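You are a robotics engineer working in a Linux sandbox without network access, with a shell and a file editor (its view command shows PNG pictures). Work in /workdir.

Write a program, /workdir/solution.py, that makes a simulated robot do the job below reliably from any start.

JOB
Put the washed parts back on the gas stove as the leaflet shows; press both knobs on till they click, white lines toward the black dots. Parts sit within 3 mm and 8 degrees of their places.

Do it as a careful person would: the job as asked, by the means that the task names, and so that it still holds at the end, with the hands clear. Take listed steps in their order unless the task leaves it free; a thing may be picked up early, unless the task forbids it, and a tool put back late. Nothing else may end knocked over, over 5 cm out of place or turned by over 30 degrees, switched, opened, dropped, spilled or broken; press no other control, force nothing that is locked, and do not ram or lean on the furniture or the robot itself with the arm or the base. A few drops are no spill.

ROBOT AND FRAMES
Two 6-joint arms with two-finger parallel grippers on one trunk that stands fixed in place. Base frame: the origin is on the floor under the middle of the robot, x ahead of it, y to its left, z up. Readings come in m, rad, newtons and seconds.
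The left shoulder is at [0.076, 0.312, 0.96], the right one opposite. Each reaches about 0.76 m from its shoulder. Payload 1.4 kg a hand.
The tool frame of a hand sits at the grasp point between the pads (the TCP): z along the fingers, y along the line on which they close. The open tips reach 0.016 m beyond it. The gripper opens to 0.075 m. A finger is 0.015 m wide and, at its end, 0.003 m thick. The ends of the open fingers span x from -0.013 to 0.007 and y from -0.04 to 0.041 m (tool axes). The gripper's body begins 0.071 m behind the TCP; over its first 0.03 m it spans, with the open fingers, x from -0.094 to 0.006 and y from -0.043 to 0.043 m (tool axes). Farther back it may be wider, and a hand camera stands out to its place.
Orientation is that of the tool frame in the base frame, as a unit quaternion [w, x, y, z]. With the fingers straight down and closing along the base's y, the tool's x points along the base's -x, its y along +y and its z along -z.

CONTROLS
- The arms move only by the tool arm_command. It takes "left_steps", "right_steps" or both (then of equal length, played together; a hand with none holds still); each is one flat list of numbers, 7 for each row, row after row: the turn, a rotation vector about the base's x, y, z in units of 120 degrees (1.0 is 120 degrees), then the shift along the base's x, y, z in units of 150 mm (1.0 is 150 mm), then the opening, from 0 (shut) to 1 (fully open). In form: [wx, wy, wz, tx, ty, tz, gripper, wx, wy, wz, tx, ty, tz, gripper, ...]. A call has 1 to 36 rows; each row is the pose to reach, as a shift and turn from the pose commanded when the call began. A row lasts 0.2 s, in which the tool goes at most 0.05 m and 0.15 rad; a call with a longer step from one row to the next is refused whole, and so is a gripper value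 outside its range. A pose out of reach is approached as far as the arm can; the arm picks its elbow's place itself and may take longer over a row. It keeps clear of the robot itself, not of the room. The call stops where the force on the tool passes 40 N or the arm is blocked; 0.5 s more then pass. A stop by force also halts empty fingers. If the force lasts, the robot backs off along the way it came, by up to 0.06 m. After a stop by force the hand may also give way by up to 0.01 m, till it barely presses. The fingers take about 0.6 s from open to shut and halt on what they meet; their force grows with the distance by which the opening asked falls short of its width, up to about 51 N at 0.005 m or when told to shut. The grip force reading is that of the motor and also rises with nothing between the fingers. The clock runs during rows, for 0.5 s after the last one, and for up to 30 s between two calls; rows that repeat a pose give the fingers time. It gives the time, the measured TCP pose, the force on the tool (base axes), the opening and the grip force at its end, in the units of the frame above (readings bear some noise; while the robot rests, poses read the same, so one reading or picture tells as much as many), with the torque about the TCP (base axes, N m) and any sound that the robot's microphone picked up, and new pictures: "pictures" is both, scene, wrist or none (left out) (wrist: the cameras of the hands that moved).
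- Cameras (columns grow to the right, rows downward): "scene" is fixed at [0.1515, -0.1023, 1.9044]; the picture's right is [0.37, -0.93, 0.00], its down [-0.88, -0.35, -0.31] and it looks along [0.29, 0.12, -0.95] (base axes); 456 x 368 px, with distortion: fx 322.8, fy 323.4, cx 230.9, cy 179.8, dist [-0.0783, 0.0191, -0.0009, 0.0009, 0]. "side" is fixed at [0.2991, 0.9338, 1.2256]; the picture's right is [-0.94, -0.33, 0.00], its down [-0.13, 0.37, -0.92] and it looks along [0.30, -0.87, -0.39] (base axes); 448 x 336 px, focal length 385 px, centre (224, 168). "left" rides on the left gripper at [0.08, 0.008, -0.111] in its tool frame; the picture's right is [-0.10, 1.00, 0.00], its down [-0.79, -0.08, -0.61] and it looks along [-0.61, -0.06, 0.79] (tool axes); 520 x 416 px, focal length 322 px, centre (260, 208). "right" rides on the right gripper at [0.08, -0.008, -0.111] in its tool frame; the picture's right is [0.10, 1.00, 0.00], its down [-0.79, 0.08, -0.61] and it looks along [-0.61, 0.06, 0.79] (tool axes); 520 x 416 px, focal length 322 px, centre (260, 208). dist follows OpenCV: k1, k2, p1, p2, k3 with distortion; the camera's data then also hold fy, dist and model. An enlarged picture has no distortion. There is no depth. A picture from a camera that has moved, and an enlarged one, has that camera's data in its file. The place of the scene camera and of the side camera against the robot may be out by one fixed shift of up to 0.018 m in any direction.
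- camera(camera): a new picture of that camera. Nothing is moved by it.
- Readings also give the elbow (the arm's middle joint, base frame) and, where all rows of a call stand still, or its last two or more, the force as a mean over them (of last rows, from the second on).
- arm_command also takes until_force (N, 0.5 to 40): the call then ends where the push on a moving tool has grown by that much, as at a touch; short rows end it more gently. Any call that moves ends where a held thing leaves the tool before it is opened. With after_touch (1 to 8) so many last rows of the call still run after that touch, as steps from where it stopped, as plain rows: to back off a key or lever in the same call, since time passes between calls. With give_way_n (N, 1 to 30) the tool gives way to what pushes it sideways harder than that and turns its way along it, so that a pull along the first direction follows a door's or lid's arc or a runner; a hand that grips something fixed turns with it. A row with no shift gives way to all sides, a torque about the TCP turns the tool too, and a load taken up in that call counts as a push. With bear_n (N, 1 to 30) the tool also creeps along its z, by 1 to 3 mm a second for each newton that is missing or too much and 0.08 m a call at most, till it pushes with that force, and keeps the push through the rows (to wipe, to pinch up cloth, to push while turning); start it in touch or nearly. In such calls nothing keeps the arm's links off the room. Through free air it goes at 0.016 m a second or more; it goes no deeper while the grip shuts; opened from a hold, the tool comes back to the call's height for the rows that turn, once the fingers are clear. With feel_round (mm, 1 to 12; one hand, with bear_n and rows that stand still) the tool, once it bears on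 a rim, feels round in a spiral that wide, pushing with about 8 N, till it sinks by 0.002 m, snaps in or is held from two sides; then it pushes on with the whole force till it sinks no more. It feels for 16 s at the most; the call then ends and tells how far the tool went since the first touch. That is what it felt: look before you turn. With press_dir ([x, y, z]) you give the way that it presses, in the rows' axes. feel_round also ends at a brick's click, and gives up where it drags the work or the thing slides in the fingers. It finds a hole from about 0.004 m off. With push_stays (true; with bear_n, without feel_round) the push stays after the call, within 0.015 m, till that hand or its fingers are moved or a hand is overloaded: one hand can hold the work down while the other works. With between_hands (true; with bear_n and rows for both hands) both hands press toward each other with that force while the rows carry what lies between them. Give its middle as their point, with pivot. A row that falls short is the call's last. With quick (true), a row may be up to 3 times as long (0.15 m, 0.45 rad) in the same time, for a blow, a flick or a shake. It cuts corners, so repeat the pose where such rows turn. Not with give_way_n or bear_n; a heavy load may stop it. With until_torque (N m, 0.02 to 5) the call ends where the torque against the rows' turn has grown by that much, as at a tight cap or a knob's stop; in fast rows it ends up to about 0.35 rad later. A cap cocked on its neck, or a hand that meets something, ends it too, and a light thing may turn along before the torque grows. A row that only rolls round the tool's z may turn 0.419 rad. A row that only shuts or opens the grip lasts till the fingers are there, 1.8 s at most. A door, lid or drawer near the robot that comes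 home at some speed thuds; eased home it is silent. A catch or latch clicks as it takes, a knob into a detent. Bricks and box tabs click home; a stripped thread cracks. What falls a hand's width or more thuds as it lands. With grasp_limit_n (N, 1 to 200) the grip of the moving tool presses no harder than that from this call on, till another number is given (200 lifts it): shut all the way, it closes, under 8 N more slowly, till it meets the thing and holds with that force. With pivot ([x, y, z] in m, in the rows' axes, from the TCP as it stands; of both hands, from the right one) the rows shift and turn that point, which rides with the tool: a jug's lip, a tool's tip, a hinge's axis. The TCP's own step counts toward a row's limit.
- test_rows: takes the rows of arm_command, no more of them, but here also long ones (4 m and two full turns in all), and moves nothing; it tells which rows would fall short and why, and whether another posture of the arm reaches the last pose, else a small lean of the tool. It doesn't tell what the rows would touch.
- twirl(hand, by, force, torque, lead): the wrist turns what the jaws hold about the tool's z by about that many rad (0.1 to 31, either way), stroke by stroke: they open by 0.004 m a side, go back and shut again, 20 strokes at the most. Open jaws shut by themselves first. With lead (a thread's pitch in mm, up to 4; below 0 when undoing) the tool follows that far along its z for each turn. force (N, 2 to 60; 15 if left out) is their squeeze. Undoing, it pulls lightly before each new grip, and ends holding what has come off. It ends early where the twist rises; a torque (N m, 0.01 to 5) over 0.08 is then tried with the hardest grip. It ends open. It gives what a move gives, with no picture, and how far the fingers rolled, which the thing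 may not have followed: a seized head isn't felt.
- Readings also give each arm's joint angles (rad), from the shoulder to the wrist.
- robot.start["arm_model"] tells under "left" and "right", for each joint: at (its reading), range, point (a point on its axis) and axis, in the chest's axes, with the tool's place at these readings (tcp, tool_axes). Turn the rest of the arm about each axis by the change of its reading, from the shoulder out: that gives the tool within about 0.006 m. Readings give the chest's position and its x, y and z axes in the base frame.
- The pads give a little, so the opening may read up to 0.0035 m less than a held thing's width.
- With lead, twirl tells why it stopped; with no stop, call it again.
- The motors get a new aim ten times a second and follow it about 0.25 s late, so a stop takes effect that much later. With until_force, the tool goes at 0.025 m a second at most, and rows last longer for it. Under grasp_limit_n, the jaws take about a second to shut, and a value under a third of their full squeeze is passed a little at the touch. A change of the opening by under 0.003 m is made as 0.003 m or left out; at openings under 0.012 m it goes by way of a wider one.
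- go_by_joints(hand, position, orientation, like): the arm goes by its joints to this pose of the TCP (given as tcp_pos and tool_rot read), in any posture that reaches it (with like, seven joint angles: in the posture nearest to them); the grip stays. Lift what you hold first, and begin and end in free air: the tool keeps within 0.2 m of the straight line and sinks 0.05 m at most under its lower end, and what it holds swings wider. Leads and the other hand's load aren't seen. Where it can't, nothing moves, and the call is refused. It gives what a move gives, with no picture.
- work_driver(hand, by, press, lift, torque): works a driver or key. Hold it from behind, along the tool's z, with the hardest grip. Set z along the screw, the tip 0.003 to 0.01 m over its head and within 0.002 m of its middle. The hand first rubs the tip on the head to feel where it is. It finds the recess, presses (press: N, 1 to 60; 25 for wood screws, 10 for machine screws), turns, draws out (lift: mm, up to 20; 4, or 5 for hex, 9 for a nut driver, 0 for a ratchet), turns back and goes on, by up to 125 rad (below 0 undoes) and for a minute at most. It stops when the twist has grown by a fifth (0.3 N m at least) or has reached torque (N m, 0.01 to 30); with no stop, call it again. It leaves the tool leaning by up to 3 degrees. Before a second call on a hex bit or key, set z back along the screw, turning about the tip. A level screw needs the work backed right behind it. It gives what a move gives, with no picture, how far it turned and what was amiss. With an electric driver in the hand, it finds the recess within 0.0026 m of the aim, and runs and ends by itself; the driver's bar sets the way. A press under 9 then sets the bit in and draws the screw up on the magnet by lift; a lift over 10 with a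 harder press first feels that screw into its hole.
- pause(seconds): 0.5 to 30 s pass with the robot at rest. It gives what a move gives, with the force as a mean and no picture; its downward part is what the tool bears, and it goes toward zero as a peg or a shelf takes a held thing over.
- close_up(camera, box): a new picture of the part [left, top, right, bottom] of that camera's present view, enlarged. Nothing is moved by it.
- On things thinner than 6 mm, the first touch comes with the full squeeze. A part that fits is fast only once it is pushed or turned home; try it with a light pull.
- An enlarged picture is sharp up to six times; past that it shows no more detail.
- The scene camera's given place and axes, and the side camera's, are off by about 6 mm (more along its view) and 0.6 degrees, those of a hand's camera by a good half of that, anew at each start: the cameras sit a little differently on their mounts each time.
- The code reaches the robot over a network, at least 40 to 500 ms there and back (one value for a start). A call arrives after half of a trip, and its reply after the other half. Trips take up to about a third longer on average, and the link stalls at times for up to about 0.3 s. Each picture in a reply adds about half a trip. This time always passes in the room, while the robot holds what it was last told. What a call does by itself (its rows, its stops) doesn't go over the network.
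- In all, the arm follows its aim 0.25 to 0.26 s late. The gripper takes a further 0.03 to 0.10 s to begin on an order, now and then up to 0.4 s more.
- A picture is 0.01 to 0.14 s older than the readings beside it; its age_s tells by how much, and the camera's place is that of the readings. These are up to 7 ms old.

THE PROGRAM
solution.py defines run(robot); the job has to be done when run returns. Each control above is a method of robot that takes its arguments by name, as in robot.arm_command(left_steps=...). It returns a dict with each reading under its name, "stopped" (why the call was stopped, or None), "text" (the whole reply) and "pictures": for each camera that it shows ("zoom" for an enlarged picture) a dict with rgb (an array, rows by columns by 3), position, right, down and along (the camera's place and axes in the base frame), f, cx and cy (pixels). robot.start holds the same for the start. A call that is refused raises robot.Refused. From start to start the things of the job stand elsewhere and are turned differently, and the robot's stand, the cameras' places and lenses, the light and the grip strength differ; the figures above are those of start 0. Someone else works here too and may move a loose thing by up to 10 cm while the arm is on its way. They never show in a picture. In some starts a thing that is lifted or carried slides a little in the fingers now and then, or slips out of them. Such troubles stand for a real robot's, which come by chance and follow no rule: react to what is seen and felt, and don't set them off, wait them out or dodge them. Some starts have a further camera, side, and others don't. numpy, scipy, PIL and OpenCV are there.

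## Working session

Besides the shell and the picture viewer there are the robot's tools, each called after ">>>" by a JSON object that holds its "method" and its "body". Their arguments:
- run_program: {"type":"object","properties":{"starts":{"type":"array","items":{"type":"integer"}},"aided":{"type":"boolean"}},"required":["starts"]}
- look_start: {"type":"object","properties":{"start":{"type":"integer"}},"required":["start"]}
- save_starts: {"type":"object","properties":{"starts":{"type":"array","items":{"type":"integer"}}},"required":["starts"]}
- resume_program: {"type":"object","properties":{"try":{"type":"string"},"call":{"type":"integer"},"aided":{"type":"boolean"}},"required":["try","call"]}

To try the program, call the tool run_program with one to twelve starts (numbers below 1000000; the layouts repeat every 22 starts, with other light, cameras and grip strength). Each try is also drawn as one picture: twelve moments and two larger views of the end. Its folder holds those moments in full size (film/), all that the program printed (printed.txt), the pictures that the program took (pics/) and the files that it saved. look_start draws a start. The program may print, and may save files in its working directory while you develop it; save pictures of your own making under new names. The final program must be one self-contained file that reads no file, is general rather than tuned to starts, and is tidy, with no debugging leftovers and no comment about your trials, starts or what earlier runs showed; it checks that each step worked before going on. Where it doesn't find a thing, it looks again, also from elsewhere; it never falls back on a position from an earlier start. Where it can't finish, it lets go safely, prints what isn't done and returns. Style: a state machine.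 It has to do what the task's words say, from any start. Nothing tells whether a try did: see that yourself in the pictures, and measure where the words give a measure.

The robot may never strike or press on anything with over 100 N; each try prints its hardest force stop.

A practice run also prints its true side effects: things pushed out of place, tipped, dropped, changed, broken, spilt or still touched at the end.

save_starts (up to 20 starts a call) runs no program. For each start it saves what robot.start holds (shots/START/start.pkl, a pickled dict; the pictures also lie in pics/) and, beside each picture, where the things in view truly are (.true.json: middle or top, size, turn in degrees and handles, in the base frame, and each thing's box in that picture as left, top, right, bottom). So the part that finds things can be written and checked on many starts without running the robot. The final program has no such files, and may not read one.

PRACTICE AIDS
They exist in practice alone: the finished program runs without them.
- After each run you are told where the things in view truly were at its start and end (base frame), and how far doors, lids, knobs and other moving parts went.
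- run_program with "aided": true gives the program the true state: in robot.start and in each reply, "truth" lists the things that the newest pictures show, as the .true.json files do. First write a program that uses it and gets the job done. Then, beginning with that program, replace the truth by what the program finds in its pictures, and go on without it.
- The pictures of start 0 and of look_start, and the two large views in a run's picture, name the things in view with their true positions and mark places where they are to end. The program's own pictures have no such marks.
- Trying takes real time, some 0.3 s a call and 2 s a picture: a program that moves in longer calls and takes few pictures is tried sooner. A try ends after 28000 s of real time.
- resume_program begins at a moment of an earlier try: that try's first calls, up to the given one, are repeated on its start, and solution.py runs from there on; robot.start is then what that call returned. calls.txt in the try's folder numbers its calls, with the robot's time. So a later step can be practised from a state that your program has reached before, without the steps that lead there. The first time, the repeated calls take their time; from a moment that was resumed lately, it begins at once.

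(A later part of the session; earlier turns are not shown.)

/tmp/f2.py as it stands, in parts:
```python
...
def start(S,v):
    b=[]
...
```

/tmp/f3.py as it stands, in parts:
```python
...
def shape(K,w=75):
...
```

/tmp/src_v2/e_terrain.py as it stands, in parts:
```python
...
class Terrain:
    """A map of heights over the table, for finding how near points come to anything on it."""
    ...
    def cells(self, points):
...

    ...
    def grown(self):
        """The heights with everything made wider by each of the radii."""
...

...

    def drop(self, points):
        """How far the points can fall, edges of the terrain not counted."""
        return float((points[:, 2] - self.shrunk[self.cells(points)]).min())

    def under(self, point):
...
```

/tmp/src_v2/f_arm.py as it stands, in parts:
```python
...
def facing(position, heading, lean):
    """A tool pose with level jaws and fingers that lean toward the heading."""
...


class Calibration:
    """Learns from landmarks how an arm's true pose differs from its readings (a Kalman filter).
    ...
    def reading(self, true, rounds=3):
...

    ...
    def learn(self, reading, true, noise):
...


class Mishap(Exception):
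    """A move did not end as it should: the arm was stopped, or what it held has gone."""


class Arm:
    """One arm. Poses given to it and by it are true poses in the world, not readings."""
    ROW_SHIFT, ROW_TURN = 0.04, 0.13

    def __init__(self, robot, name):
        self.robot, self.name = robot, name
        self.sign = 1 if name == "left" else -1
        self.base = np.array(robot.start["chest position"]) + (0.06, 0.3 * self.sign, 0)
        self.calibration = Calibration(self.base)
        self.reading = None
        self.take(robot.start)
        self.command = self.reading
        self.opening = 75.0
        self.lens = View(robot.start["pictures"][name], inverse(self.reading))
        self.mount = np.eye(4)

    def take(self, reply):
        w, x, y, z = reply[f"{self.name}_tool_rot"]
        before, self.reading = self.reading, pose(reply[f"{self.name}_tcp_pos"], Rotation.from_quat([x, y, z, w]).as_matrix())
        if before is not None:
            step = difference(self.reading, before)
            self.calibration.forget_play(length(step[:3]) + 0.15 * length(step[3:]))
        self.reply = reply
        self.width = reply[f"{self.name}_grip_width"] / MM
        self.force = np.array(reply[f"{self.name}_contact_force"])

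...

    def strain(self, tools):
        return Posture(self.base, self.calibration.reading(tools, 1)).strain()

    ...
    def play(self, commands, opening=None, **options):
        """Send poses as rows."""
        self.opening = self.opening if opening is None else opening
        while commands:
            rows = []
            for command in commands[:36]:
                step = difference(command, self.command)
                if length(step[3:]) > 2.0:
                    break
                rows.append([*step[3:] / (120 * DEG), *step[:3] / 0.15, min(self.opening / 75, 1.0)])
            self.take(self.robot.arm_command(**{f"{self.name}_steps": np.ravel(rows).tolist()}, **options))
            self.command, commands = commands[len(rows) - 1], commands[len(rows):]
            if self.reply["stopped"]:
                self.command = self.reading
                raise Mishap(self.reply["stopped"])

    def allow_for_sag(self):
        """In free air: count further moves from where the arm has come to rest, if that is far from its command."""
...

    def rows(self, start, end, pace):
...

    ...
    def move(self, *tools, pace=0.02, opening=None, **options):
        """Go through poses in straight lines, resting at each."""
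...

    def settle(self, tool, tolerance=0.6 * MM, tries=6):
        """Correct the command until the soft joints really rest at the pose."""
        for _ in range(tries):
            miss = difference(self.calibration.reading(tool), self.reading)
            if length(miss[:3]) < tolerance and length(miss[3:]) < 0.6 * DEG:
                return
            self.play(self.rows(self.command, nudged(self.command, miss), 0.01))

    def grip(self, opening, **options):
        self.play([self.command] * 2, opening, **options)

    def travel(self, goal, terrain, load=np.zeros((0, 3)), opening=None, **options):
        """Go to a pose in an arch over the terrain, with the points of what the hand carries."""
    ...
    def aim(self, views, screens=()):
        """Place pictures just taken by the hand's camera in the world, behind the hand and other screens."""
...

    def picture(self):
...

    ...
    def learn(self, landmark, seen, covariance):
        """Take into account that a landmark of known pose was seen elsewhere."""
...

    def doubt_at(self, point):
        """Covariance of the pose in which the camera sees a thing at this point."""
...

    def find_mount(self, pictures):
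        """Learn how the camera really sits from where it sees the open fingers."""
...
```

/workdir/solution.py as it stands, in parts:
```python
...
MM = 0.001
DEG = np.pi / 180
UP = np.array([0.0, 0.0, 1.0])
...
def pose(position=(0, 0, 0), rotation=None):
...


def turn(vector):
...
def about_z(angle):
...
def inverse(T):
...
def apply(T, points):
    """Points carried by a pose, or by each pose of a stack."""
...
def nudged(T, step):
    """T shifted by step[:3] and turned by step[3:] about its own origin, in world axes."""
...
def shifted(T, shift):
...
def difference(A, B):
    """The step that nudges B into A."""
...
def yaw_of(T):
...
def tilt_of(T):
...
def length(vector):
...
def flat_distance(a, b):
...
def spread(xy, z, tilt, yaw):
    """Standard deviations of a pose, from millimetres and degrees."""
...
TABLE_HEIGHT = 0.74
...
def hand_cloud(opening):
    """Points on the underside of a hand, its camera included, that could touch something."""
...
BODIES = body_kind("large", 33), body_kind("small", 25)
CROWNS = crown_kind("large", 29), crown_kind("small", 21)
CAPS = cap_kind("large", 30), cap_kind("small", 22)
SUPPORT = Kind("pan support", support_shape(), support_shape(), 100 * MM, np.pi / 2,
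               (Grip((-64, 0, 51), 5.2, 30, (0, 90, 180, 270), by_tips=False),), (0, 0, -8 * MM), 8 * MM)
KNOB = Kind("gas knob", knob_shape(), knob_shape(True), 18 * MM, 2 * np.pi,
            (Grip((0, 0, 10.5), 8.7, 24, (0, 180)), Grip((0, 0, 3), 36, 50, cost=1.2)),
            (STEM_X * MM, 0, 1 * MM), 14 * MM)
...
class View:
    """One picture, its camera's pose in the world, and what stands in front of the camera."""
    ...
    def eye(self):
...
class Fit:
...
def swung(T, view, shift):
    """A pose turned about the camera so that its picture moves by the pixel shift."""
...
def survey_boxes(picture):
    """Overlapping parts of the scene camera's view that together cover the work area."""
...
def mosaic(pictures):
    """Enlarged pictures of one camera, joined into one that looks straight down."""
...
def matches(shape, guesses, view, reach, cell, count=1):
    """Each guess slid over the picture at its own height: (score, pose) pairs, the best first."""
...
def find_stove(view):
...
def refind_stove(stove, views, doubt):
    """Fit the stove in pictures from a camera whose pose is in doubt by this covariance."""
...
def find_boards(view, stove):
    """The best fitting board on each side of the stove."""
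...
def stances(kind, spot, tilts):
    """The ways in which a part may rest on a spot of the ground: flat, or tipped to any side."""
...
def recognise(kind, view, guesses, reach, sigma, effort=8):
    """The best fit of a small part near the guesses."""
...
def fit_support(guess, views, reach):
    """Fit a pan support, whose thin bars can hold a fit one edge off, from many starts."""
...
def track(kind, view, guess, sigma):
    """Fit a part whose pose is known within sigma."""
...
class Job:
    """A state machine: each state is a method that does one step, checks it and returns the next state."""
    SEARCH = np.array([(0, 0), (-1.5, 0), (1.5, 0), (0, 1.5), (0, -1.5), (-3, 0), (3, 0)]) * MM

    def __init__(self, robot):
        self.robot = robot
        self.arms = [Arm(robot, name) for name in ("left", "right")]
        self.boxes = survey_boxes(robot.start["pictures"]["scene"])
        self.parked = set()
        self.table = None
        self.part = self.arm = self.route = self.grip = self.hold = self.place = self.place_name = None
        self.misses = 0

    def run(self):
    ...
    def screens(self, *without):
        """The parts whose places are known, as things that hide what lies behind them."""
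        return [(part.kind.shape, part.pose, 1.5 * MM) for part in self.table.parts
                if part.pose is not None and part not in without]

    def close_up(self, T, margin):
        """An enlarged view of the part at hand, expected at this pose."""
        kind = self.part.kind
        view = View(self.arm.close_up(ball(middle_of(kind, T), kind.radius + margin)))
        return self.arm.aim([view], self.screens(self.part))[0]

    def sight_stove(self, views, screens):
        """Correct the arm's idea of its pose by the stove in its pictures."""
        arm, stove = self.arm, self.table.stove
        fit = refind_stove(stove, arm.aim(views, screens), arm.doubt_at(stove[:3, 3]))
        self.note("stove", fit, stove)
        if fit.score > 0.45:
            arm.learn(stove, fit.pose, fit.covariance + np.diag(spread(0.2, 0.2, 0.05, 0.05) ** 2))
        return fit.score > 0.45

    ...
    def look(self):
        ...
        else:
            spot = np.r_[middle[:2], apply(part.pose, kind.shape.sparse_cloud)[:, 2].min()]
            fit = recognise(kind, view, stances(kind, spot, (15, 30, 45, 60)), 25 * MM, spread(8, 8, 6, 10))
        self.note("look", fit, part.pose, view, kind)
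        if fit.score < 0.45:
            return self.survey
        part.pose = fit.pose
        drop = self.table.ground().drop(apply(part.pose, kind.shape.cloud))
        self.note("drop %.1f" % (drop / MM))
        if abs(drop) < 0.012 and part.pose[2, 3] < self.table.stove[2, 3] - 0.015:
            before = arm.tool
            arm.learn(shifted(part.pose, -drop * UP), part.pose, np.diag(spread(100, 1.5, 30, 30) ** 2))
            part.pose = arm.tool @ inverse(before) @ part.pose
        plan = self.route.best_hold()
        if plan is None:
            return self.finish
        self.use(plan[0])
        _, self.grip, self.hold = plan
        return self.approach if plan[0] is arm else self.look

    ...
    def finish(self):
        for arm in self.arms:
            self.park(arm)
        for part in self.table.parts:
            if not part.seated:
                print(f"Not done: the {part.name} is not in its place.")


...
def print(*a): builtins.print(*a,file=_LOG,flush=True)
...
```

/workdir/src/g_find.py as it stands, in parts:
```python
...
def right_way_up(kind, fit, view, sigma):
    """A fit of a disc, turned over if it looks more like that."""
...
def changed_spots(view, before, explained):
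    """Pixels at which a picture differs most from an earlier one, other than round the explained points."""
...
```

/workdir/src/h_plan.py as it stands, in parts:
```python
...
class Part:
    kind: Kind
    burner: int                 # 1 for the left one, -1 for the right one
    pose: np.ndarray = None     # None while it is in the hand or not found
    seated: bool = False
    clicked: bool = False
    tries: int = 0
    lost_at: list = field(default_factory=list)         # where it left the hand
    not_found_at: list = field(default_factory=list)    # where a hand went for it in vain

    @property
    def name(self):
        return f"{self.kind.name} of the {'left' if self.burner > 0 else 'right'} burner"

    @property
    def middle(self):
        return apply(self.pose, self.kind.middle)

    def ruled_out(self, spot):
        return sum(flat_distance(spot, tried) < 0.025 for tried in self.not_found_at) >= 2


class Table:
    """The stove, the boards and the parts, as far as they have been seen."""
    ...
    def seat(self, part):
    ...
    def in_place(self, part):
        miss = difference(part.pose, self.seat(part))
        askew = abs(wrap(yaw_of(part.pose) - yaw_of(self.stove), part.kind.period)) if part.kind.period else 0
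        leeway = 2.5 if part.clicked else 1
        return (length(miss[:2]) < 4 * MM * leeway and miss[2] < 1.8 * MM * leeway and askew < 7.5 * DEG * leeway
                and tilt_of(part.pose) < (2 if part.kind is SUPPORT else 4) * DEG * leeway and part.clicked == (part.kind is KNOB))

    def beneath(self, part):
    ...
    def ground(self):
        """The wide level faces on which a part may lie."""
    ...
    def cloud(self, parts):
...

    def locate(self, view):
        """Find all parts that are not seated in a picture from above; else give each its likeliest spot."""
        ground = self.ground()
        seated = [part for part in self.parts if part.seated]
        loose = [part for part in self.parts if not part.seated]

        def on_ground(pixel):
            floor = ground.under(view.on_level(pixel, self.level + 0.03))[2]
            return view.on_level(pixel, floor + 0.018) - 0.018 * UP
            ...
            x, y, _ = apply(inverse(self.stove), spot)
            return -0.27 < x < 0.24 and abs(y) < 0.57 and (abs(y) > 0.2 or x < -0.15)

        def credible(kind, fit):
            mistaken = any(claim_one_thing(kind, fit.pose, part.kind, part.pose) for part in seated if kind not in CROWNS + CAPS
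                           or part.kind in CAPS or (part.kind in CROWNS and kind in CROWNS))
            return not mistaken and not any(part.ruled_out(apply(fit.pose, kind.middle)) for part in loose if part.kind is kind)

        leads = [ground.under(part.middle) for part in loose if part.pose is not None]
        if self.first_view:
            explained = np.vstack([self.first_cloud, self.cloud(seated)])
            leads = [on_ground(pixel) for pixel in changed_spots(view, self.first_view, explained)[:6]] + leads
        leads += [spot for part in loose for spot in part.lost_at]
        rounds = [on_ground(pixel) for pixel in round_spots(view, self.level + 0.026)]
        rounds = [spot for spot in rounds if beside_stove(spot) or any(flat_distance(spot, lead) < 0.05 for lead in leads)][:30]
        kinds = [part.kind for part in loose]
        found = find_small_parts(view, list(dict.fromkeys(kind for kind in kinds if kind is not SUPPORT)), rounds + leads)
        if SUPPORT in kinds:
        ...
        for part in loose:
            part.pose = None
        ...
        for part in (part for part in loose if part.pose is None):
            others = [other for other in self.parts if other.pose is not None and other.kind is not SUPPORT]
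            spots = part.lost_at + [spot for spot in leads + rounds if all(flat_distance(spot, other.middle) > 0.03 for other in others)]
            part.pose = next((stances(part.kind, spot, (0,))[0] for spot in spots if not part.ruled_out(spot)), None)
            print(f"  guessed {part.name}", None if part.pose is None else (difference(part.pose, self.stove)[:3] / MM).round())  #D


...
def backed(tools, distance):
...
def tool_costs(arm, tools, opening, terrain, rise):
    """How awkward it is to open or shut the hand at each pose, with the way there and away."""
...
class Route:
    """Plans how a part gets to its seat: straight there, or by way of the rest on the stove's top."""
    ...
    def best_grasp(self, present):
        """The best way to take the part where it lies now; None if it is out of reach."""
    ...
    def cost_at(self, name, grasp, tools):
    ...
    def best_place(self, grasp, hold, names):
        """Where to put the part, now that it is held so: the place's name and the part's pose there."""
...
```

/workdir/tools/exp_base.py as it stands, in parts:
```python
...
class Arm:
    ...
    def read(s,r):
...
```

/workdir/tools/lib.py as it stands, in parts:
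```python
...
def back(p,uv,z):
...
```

```bash
cd /workdir && python - <<'E'
s=open('src/h_plan.py').read()
s=s.replace('''        leeway = 2.5 if part.clicked else 1
        return (length(miss[:2]) < 4 * MM * leeway and miss[2] < 1.8 * MM * leeway and askew < 7.5 * DEG * leeway
                and tilt_of(part.pose) < (2 if part.kind is SUPPORT else 4) * DEG * leeway and part.clicked == (part.kind is KNOB))
''','''        if part.kind is KNOB:
            return part.clicked and length(miss[:3]) < 8 * MM
        level = tilt_of(part.pose) < (1.8 if part.kind is SUPPORT else 4) * DEG
        return level and length(miss[:2]) < 4.5 * MM and miss[2] < 1.8 * MM and askew < 7 * DEG
''')
s=s.replace('''        leads = [ground.under(part.middle) for part in loose if part.pose is not None]
        if self.first_view:
            explained = np.vstack([self.first_cloud, self.cloud(seated)])
            leads = [on_ground(pixel) for pixel in changed_spots(view, self.first_view, explained)[:6]] + leads
        leads += [spot for part in loose for spot in part.lost_at]
''','''        changes = []
        if self.first_view:
            explained = np.vstack([self.first_cloud, self.cloud(seated)])
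            changes = [on_ground(pixel) for pixel in changed_spots(view, self.first_view, explained)[:6]]
        leads = changes + [ground.under(part.middle) for part in loose if part.pose is not None]
        leads += [spot for part in loose for spot in part.lost_at]
''')
s=s.replace('''            others = [other for other in self.parts if other.pose is not None and other.kind is not SUPPORT]
            spots = part.lost_at + [spot for spot in leads + rounds if all(flat_distance(spot, other.middle) > 0.03 for other in others)]
''','''            spots = self.unclaimed(changes[:2]) + part.lost_at + self.unclaimed(leads + rounds)
''')
s=s.replace('''    def locate(self, view):''','''    def unclaimed(self, spots):
        known = [part.middle for part in self.parts if part.pose is not None and part.kind is not SUPPORT]
        return [spot for spot in spots if all(flat_distance(spot, middle) > 0.03 for middle in known)]

    def locate(self, view):''')
open('src/h_plan.py','w').write(s)

s=open('src/f_arm.py').read()
s=s.replace('''    """A move did not end as it should: the arm was stopped, or what it held has gone."""
''','''    """A move did not end as it should: the arm was stopped, or what it held has gone."""

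    def __init__(self, arm, why):
        super().__init__(why)
        self.arm = arm
''')
s=s.replace('''        self.reading = None
        self.take(robot.start)''','''        self.reading = None
        self.heard = ""
        self.take(robot.start)''')
s=s.replace('''        self.reply = reply
''','''        self.reply = reply
        self.heard += str(reply.get("heard", ""))
''')
s=s.replace('''    def strain(self, tools):''','''    @property
    def lag(self):
        """How far the arm rests above its command: it grows as the hand presses down on something."""
        return self.reading[2, 3] - self.command[2, 3]

    @property
    def loaded(self):
        return self.opening == 0 and self.width > 2.5

    def strain(self, tools):''')
s=s.replace('''            self.take(self.robot.arm_command(**{f"{self.name}_steps": np.ravel(rows).tolist()}, **options))
''','''            try:
                self.take(self.robot.arm_command(**{f"{self.name}_steps": np.ravel(rows).tolist()}, **options))
            except self.robot.Refused as refusal:
                raise Mishap(self, str(refusal)) from refusal
''')
s=s.replace('raise Mishap(self.reply["stopped"])','raise Mishap(self, self.reply["stopped"])')
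a=s.index('    def settle('); b=s.index('    def grip(')
s=s[:a]+'''    def nudge(self, step, pace=0.01):
        self.play(self.rows(self.command, nudged(self.command, step), pace))

    def miss(self, tool):
        """The step from where the hand rests to a pose."""
        return difference(self.calibration.reading(tool), self.reading)

    def settle(self, tool, tolerance, tries):
        """Correct the command until the soft joints really rest at the pose."""
        for _ in range(tries):
            miss = self.miss(tool)
            if length(miss[:3]) < tolerance and length(miss[3:]) < 0.6 * DEG:
                return
            self.nudge(miss)

    def sink(self, tool, tries):
        """Settle from above without turning back up, so that the joints' friction keeps its direction."""
        for _ in range(tries):
            miss = self.miss(tool)
            if length(miss[:2]) < 0.6 * MM and -1.5 * MM < miss[2] < 2 * MM and length(miss[3:]) < 0.5 * DEG:
                return
            miss[2] = np.clip(0.6 * miss[2], -6 * MM, 0) if miss[2] < 2 * MM else miss[2]
            self.nudge(miss)
            self.trace("sink", tool)  #D

    def wiggle(self, centre, reach):
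        """Circle the command round a point near it, first wider and wider and then back."""
        radii = reach * np.r_[np.linspace(0.3, 1, 10), np.ones(4), 0.7, 0.4, 0]
        angles = np.arange(len(radii)) * 2 * np.pi / 6.5
        self.play([shifted(self.command, centre + r * np.array([np.cos(a), np.sin(a), 0])) for r, a in zip(radii, angles)])

    def trace(self, what, goal):  #D
        print(f"      {what}", (difference(self.tool, goal) / spread(1, 1, 1, 1)).round(1), "lag", (difference(self.command, self.reading)[:3] / MM).round(1), "F", self.force.round())  #D
  #D
'''+s[b:]
open('src/f_arm.py','w').write(s)
E
cat > src/i_task.py <<'E'

# ---------------------------------------------------------------- the job

def ball(centre, radius):
    return centre + radius * np.vstack([np.eye(3), -np.eye(3)])


class Job:
    """A state machine: each state is a method that does one step, checks it and returns the next state.

    wake -> survey -> calibrate -> choose -> look -> approach -> take -> carry -> align -> insert -> confirm
    (-> press) -> release -> check -> choose ... -> inspect -> finish. A stopped move leads to recover.
    """
    MOST_TRIES, MOST_MISHAPS = 10, 20
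    STOVE_VIEWS = ((-0.12, 0.12, 0.11, -25, 18), (-0.12, 0.02, 0.08, -60, 22), (-0.09, 0.07, 0.09, 0, 32),
                   (-0.14, 0.06, 0.15, -20, 15), (-0.1, 0.1, 0.13, -40, 28))     # over the stove: x, y, z, heading, lean
    AIMS = np.array([(0, 0, 0), (-1.3, 0, 0), (1.3, 0, 0), (0, 1.3, 0), (0, -1.3, 0), (-2.6, 0, 0), (2.6, 0, 0)]) * MM

    def __init__(self, robot):
        self.robot = robot
        self.arms = [Arm(robot, name) for name in ("left", "right")]
        self.boxes = survey_boxes(robot.start["pictures"]["scene"])
        self.parked, self.calibrated = set(), set()
        self.table = self.part = self.arm = self.route = self.grasp = None
        self.hold = self.place = self.place_name = None
        self.clearest = 0.0     # the best score with which the part at hand has been seen from close by
        self.mishaps = self.fresh_starts = self.inspections = self.misses = self.glances = 0

    def run(self):
        state = self.wake
        while state:
            state = self.step(state)

    def step(self, state):
        try:
            return state()
        except Mishap as mishap:
            print(f"Trouble with the {mishap.arm.name} arm: {mishap}")
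            self.arm = mishap.arm
            self.mishaps += 1
            return self.recover if self.mishaps < self.MOST_MISHAPS + 4 else self.report

    # -- helpers

    def terrain(self):
        return self.table.terrain() if self.table else Terrain(TABLE_HEIGHT + 0.1)

    def park(self, *arms):
        for arm in arms:
            if arm not in self.parked:
                arm.travel(facing((0.1, 0.52 * arm.sign, 1.0), 70 * DEG * arm.sign, 0), self.terrain(), opening=75)
                self.parked.add(arm)

    def use(self, arm):
        self.park(*(other for other in self.arms if other is not arm))
        self.parked.discard(arm)
        self.arm = arm

    def overview(self):
        self.park(*self.arms)
        return mosaic([self.robot.close_up(camera="scene", box=box)["pictures"]["zoom"] for box in self.boxes])

    def screens(self, *without):
        """The parts whose places are known, as things that hide what lies behind them."""
        return [(part.kind.shape, part.pose, 1.5 * MM) for part in self.table.parts
                if part.pose is not None and part not in without]

    def close_up(self, T, margin):
        """An enlarged view of the part at hand, expected at this pose."""
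        kind = self.part.kind
        view = View(self.arm.close_up(ball(apply(T, kind.middle), kind.radius + margin)))
        return self.arm.aim([view], self.screens(self.part))[0]

    def sight_stove(self, close_ups=(), screens=()):
        """Correct the arm's idea of its pose by the stove in its pictures."""
        arm, stove = self.arm, self.table.stove
        views = [View(arm.picture()), *close_ups]
        fit = refind_stove(stove, arm.aim(views, [*self.screens(), *screens]), arm.doubt_at(stove[:3, 3]))
        if fit.score > 0.45:
            arm.learn(stove, fit.pose, fit.covariance + np.diag(spread(0.2, 0.2, 0.05, 0.05) ** 2))
        arm.aim(views, self.screens(self.part))
        self.note("stove", fit, stove, views[0])  #D
        return fit.score > 0.45

    def holding(self):
        return self.arm.loaded and abs(self.arm.width + 1 - self.grasp.grip.width) < 3.5

    def held_pose(self):
        return self.arm.tool @ inverse(self.hold)

    def see_in_hand(self, *other_holds):
        """Measure how the part sits in the fingers, where it may have slid or swung."""
        arm, kind = self.arm, self.part.kind
        if not self.holding():
            raise Mishap(arm, f"the {self.part.name} is not gripped as it was")
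        view = self.close_up(self.held_pose(), 0.014)
        fit = max((track(kind, view, arm.tool @ inverse(hold), spread(2, 2, 4, 4)) for hold in (self.hold, *other_holds)),
                  key=lambda fit: fit.merit)
        if fit.score < max(0.5, 0.85 * self.clearest):
            slid = [arm.tool @ pose((x, 0, z), turn([0, swing * DEG, 0])) @ inverse(self.hold) for swing in range(-48, 49, 8)
                    for x, z in itertools.product((-0.008, 0, 0.008), repeat=2)]
            others = [track(kind, view, T, spread(2, 2, 4, 4)) for _, T in matches(kind.shape, slid, view, 6 * MM, MM)[:3]]
            fit = max([fit] + [other for other in others if other.merit > 1.1 * fit.merit], key=lambda fit: fit.merit)
        self.note("in hand", fit, self.held_pose(), view, kind)  #D
        if fit.score < 0.38:
            raise Mishap(arm, f"the {self.part.name} is not to be seen in the hand")
        self.hold, self.clearest = inverse(fit.pose) @ arm.tool, fit.score
        return view

    def entry(self):
        return self.part.kind.entry if self.place_name == "seat" else 0

    def goal(self, height=0.0):
        """The tool's pose with the part at this height over its place; each new attempt aims a little aside."""
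        return shifted(self.place @ self.hold, about_z(yaw_of(self.arm.tool) + np.pi) @ self.AIMS[self.misses] + height * UP)

    def viewpoint(self):
        """A pose from which the hand's camera sees the part, from another side after each look in vain."""
        arm, part = self.arm, self.part
        azimuth = np.arctan2(*(part.middle - arm.base)[1::-1])
        nearest = 0.13 if part.kind is SUPPORT else 0.08
        options = np.array(list(itertools.product(range(-45, 46, 15), range(0, 56, 5), (0, 0.04, 0.1, 0.17))))
        tools = np.array([backed(facing(part.middle, azimuth + swing * DEG, lean * DEG), nearest + farther) for swing, lean, farther in options])
        wanted = ((0, 30, -30)[len(part.not_found_at) % 3], 0, 0)
        return tools[np.argmin(tool_costs(arm, tools, 75, self.terrain(), 0) + np.sum(((options - wanted) / (35, 30, 0.03)) ** 2, 1))]

    def identify(self, view):
        """Fit the part near where it is thought to be, however it lies."""
        part, kind, sigma = self.part, self.part.kind, spread(8, 8, 6, 10)
        if kind is SUPPORT:
            guesses = [part.pose @ pose(rotation=about_z(yaw * DEG)) for yaw in (range(-45, 45, 5) if part.not_found_at or part.lost_at else (0,))]
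            return fit_support(matches(kind.shape, guesses, view, 25 * MM, 3 * MM)[0][1] if len(guesses) > 1 else part.pose, [view], 15 * MM)
        spot = np.r_[part.middle[:2], apply(part.pose, kind.shape.sparse_cloud)[:, 2].min()]
        spots = [spot] + [spot + height * UP for height in (0.012, 0.024) if spot[2] > self.table.stove[2, 3] - 0.01]
        fit = recognise(kind, view, [part.pose] + [T for at in spots for T in stances(kind, at, range(0, 61, 15))], 25 * MM, sigma)
        if fit.score < 0.6 or part.lost_at:
            fallen = recognise(kind, view, stances(kind, spot, range(75, 181, 15)), 25 * MM, sigma)
            fit = fallen if fallen.merit > 1.1 * fit.merit else fit
        return right_way_up(kind, fit, view, sigma) if kind in CROWNS + CAPS and fit.score > 0.45 else fit

    def not_there(self):
        self.part.not_found_at.append(self.part.middle)
        return self.survey

    def note(self, *what):  #D
        pass  #D
  #D
    # -- states: getting to know the table

    def wake(self):
        for arm in self.arms:
            arm.find_mount([self.robot.start["pictures"][arm.name]])
        return self.survey

    def survey(self):
        view = self.overview()
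        if self.table is None:
            stove = find_stove(view)
            self.note("stove in scene", stove)  #D
            if stove.score < 0.3:
                return self.start_afresh
            self.table = Table(stove.pose, [fit.pose for fit in find_boards(view, stove.pose) if fit.score > 0.3])
        self.table.locate(view)
        return self.calibrate

    def calibrate(self):
        for arm in self.arms[::-1]:
            if arm in self.calibrated:
                continue
            self.use(arm)
            sightings = 0
            for x, y, z, heading, lean in self.STOVE_VIEWS:
                if sightings < 3:
                    tool = facing(apply(self.table.stove, (x, y * arm.sign, z)), heading * DEG * arm.sign, lean * DEG)
                    arm.travel(tool, self.terrain(), pictures="wrist")
                    sightings += self.sight_stove()
            if sightings < 2:
                return self.start_afresh
            self.calibrated.add(arm)
        return self.choose

    def start_afresh(self):
        self.park(*self.arms)
        self.table, self.calibrated = None, set()
        for arm in self.arms:
            arm.calibration = Calibration(arm.base)
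        self.fresh_starts += 1
        return self.survey if self.fresh_starts < 3 else self.finish

    # -- states: taking a part

    def choose(self):
        self.part = part = next((part for part in self.table.parts if not part.seated), None)
        if part is None:
            return self.inspect
        part.tries += 1
        if part.tries > self.MOST_TRIES or self.mishaps >= self.MOST_MISHAPS:
            return self.finish
        if part.pose is None:
            part.not_found_at.clear()
            return self.survey
        self.route = Route(self.table, self.arms, part)
        grasp = self.route.best_grasp(None if self.arm in self.parked else self.arm)
        self.use(grasp.arm if grasp else min(self.arms, key=lambda arm: flat_distance(arm.base, part.middle)))
        return self.look

    def look(self):
        arm, part, kind = self.arm, self.part, self.part.kind
        on_stove = self.table.ground().under(part.middle)[2] > self.table.level + 0.04
        arm.travel(self.viewpoint(), self.terrain(), opening=75)
        view = self.close_up(part.pose, 0.03)
        if on_stove:
            self.sight_stove()
            arm.aim([view], self.screens(part))
        fit = self.identify(view)
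        self.note("look", fit, part.pose, view, kind)  #D
        if fit.score < 0.48:
            return self.not_there()
        part.pose = fit.pose
        part.seated = self.table.in_place(part)
        if part.seated:
            return self.choose
        drop = self.table.ground().drop(apply(part.pose, kind.shape.cloud))
        self.note("drop %.1f" % (drop / MM))  #D
        if abs(drop) < 0.012 and not on_stove:
            before = arm.tool
            arm.learn(shifted(part.pose, -drop * UP), part.pose, np.diag(spread(100, 1.5, 30, 30) ** 2))
            part.pose = arm.tool @ inverse(before) @ part.pose
        self.grasp, self.clearest = self.route.best_grasp(arm), fit.score
        if self.grasp is None:
            return self.not_there()
        return self.approach if self.grasp.arm is arm else self.choose

    def approach(self):
        arm, part = self.arm, self.part
        arm.travel(backed(part.pose @ self.grasp.tool, 0.033), self.terrain(), opening=self.grasp.opening)
        view = self.close_up(part.pose, 0.015)
        fit = track(part.kind, view, part.pose, spread(3, 3, 1.5, 2))
        self.note("approach", fit, part.pose, view, part.kind)  #D
        if fit.score < max(0.4, 0.65 * self.clearest):
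            arm.move(backed(arm.tool, 0.03))
            return self.choose
        part.pose, self.clearest = fit.pose, fit.score
        return self.take

    def take(self):
        arm, part, grasp = self.arm, self.part, self.grasp
        tool = part.pose @ grasp.tool
        arm.move(backed(tool, 0.01), pace=0.015)
        arm.settle(backed(tool, 0.004), 2 * MM, 1)
        arm.settle(tool, 1.2 * MM, 3)
        arm.trace("take", tool)  #D
        self.hold = inverse(part.pose) @ arm.tool
        arm.grip(0)
        if not self.holding():
            arm.grip(grasp.opening)
            arm.move(backed(tool, 0.05))
            if arm.width < 3:
                part.not_found_at.append(part.middle)
            return self.choose
        self.hold[:3, 3] -= self.hold[:3, 1] * (self.hold[:3, 1] @ (self.hold[:3, 3] - grasp.tool[:3, 3]))
        lifted = shifted(arm.tool, self.route.rise * UP)
        part.pose, part.clicked, part.lost_at, part.not_found_at = None, False, [], []
        arm.move(lifted, pace=0.01)
        arm.settle(lifted, 4 * MM, 2)
        arm.allow_for_sag()
        self.see_in_hand(*[grasp.shut] * (not np.allclose(grasp.shut, grasp.tool)))
        self.misses = 0
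        return self.carry

    # -- states: putting it in its place

    def carry(self):
        arm, kind = self.arm, self.part.kind
        names = ("seat", "rest") if self.misses < len(self.AIMS) else ("rest",)
        self.place_name, self.place = self.route.best_place(self.grasp, self.hold, names)
        if self.place is None:
            return self.let_go
        self.misses *= self.place_name == "seat"
        self.glances = 0
        load = apply(inverse(self.hold), kind.shape.sparse_cloud)
        arm.travel(self.goal(self.entry() + 0.014), self.terrain(), load, pictures="wrist")
        return self.align

    def align(self):
        arm, kind = self.arm, self.part.kind
        self.sight_stove([self.see_in_hand()], [(kind.shape, self.held_pose(), 1.5 * MM)])
        if not kind.period:
            self.place = self.place @ pose(rotation=about_z(yaw_of(inverse(self.place) @ self.held_pose())))
        self.glances += 1
        if self.glances == 1 and not np.isfinite(self.route.cost_at(self.place_name, self.grasp, self.goal()[None])[0]):
            name, place = self.route.best_place(self.grasp, self.hold, ("seat", "rest"))
            if place is None or name != self.place_name or length(difference(place, self.place)[3:]) > 15 * DEG:
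                return self.carry
        miss = arm.miss(self.goal(self.entry() + 3.5 * MM))
        arm.trace("seen", self.goal())  #D
        if self.glances > 1 and (length(miss[:2]) < 1.1 * MM and length(miss[3:]) < 1.3 * DEG or self.glances > 3):
            return self.insert
        arm.sink(self.goal(self.entry() + 3.5 * MM), 7)
        return self.align if self.place_name == "seat" else self.insert

    def insert(self):
        arm, goal = self.arm, self.goal()
        arm.heard = ""
        free_lag, free_force, wiggled = arm.lag, arm.force[2], False
        aside = arm.miss(goal) * (1, 1, 0, 1, 1, 1)
        for _ in range(12):
            height = -arm.miss(goal)[2]
            blocked = arm.lag - free_lag > 5.5 * MM or arm.force[2] - free_force > 11
            if height < 0.8 * MM or blocked and (wiggled or height < 3 * MM):
                break
            if blocked:
                arm.wiggle(np.clip(arm.miss(goal)[:3] * (1, 1, 0), -3 * MM, 3 * MM), 4.5 * MM)
                wiggled = True
            else:
                arm.nudge(aside - np.r_[min(height + 1.5 * MM, 5.5 * MM) * UP, 0, 0, 0], 3 * MM)
                aside = 0
            arm.trace("wiggle" if blocked else "down", goal)  #D
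        return self.confirm if self.place_name == "seat" else self.release

    def confirm(self):
        kind = self.part.kind
        self.see_in_hand()
        miss = difference(self.held_pose(), self.place)
        gap = (apply(self.held_pose(), kind.shape.sparse_cloud) - apply(self.place, kind.shape.sparse_cloud))[:, 2].max()
        self.note("gap %.1f" % (gap / MM), Fit(self.held_pose()), self.place)  #D
        if gap > min(kind.entry - 2 * MM, 7.5 * MM) or kind is KNOB and abs(miss[5]) > 6 * DEG and not self.arm.heard:
            return self.retry
        return self.press if kind is KNOB else self.release

    def press(self):
        arm, part = self.arm, self.part
        for _ in range(12):
            part.clicked = "snap" in arm.heard or "click" in arm.heard
            if part.clicked or arm.force[2] > 32:
                break
            arm.nudge(np.r_[-3 * MM * UP, 0, 0, 0], 3 * MM)
            arm.trace("press", self.goal())  #D
        return self.release if part.clicked else self.retry

    def retry(self):
        arm = self.arm
        arm.move(shifted(arm.tool, max(self.goal(self.entry() + 0.011)[2, 3] - arm.tool[2, 3], 0.004) * UP), pace=0.01, pictures="wrist")
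        self.misses += 1
        self.glances = 0
        return self.align if self.misses < len(self.AIMS) else self.carry

    def release(self):
        arm, part = self.arm, self.part
        part.pose = self.held_pose()
        arm.nudge(0.7 * difference(arm.reading, arm.command))
        arm.grip(self.grasp.grip.opening)
        arm.move(backed(arm.tool, 0.045), pictures="wrist" if self.place_name == "seat" else "none")
        arm.allow_for_sag()
        if tilt_of(self.place) > 10 * DEG:
            part.lost_at = [self.table.ground().under(part.middle)]
        return self.check if self.place_name == "seat" else self.choose

    def check(self):
        part, kind = self.part, self.part.kind
        view = self.close_up(part.pose, 0.015)
        self.sight_stove([view])
        fit = max((track(kind, view, guess, spread(2, 3, 3, 3)) for guess in (part.pose, self.place)), key=lambda fit: fit.merit)
        self.note("placed", fit, self.place, view, kind)  #D
        if fit.score > 0.4:
            part.pose = fit.pose
            part.seated = self.table.in_place(part)
        return self.choose

    # -- states: trouble, and the end

    def recover(self):
        """After a stopped move: get clear, then go on with the part in the hand or look for it."""
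        arm, part = self.arm, self.part
        self.parked.discard(arm)
        if arm.opening > 0:
            arm.move(shifted(backed(arm.tool, 0.03), 0.01 * UP))
            return self.survey
        if part.clicked:
            return self.release
        if not arm.loaded or not self.holding() or self.misses >= len(self.AIMS) or self.mishaps >= self.MOST_MISHAPS:
            return self.let_go
        self.misses += 3
        arm.move(shifted(arm.tool, 0.02 * UP))
        self.see_in_hand()
        return self.carry

    def let_go(self):
        """Lower what the hand may still hold onto whatever lies under it, and open."""
        arm, part = self.arm, self.part
        held = self.held_pose()
        part.pose, part.lost_at = None, [self.table.ground().under(apply(held, part.kind.middle))]
        if arm.loaded:
            points = np.vstack([apply(held, part.kind.shape.sparse_cloud), apply(arm.tool, hand_cloud(round(arm.width)))])
            lowered = shifted(arm.tool, -max(self.terrain().clearance_below(points) - 2 * MM, 0) * UP)
            try:
                arm.move(lowered, pace=0.005, until_force=20)
            except Mishap:
                pass
            arm.grip(self.grasp.opening)
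        arm.move(shifted(backed(arm.tool, 0.03), 0.015 * UP))
        return self.survey

    def inspect(self):
        """Look the finished stove over from above; what is in doubt is looked at from close by."""
        self.inspections += 1
        view = self.overview()
        for part in self.table.parts:
            if part.kind not in BODIES + CROWNS:
                view.screens = self.screens(part)
                fit = track(part.kind, view, self.table.seat(part), spread(1.5, 0.5, 1, 3))
                self.note("inspect " + part.name, fit, self.table.seat(part))  #D
                part.seated = self.inspections > 1 or fit.score > 0.35 and flat_distance(fit.pose[:3, 3], self.table.seat(part)[:3, 3]) < 4.5 * MM
        return self.finish if all(part.seated for part in self.table.parts) else self.choose

    def finish(self):
        self.park(*self.arms)
        return self.report

    def report(self):
        if self.table is None:
            print("Not done: the stove was not found.")
        for part in self.table.parts if self.table else ():
            if not part.seated:
                print(f"Not done: the {part.name} is not in its place.")


def run(robot):
    Job(robot).run()
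E
python - <<'E'
s=open('/workdir/src/e_terrain.py').read()
s=s.replace('''    def drop(self, points):''','''    def clearance_below(self, points):
        return float((points[:, 2] - self.grown[(*self.cells(points), 1)]).min())

    def drop(self, points):''')
open('/workdir/src/e_terrain.py','w').write(s)
E
cat > build.sh <<'E'
#!/bin/bash
# usage: build.sh [dev files...]   (no dev files: the clean final program, with the #D lines stripped)
cd /workdir
if [ $# -gt 0 ]; then cat src/*.py "$@" > solution.py; else cat src/*.py | grep -v '  #D$' > solution.py; fi
python -m py_compile solution.py && wc -l solution.py
E
./build.sh; python -m pyflakes solution.py 2>&1 | head
```

```text
1920 solution.py
python3.13: No module named pyflakes
```

```bash
cd /workdir && ls && cat build.sh && wc -l src/*.py dev/*.py
```

```text
__pycache__
build.sh
dev
pics
runs
shots
solution.py
src
start0
tools
view
#!/bin/bash
# usage: build.sh [dev files...]   (no dev files: the clean final program, with the #D lines stripped)
cd /workdir
if [ $# -gt 0 ]; then cat src/*.py "$@" > solution.py; else cat src/*.py | grep -v '  #D$' > solution.py; fi
python -m py_compile solution.py && wc -l solution.py
   102 src/a_head.py
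   130 src/b_shape.py
   214 src/c_models.py
   205 src/d_vision.py
    54 src/e_terrain.py
   322 src/f_arm.py
   242 src/g_find.py
   244 src/h_plan.py
   429 src/i_task.py
    49 dev/collect.py
    64 dev/log.py
    16 dev/spy.py
     1 dev/stop4.py
    25 dev/touch.py
  2097 total
```

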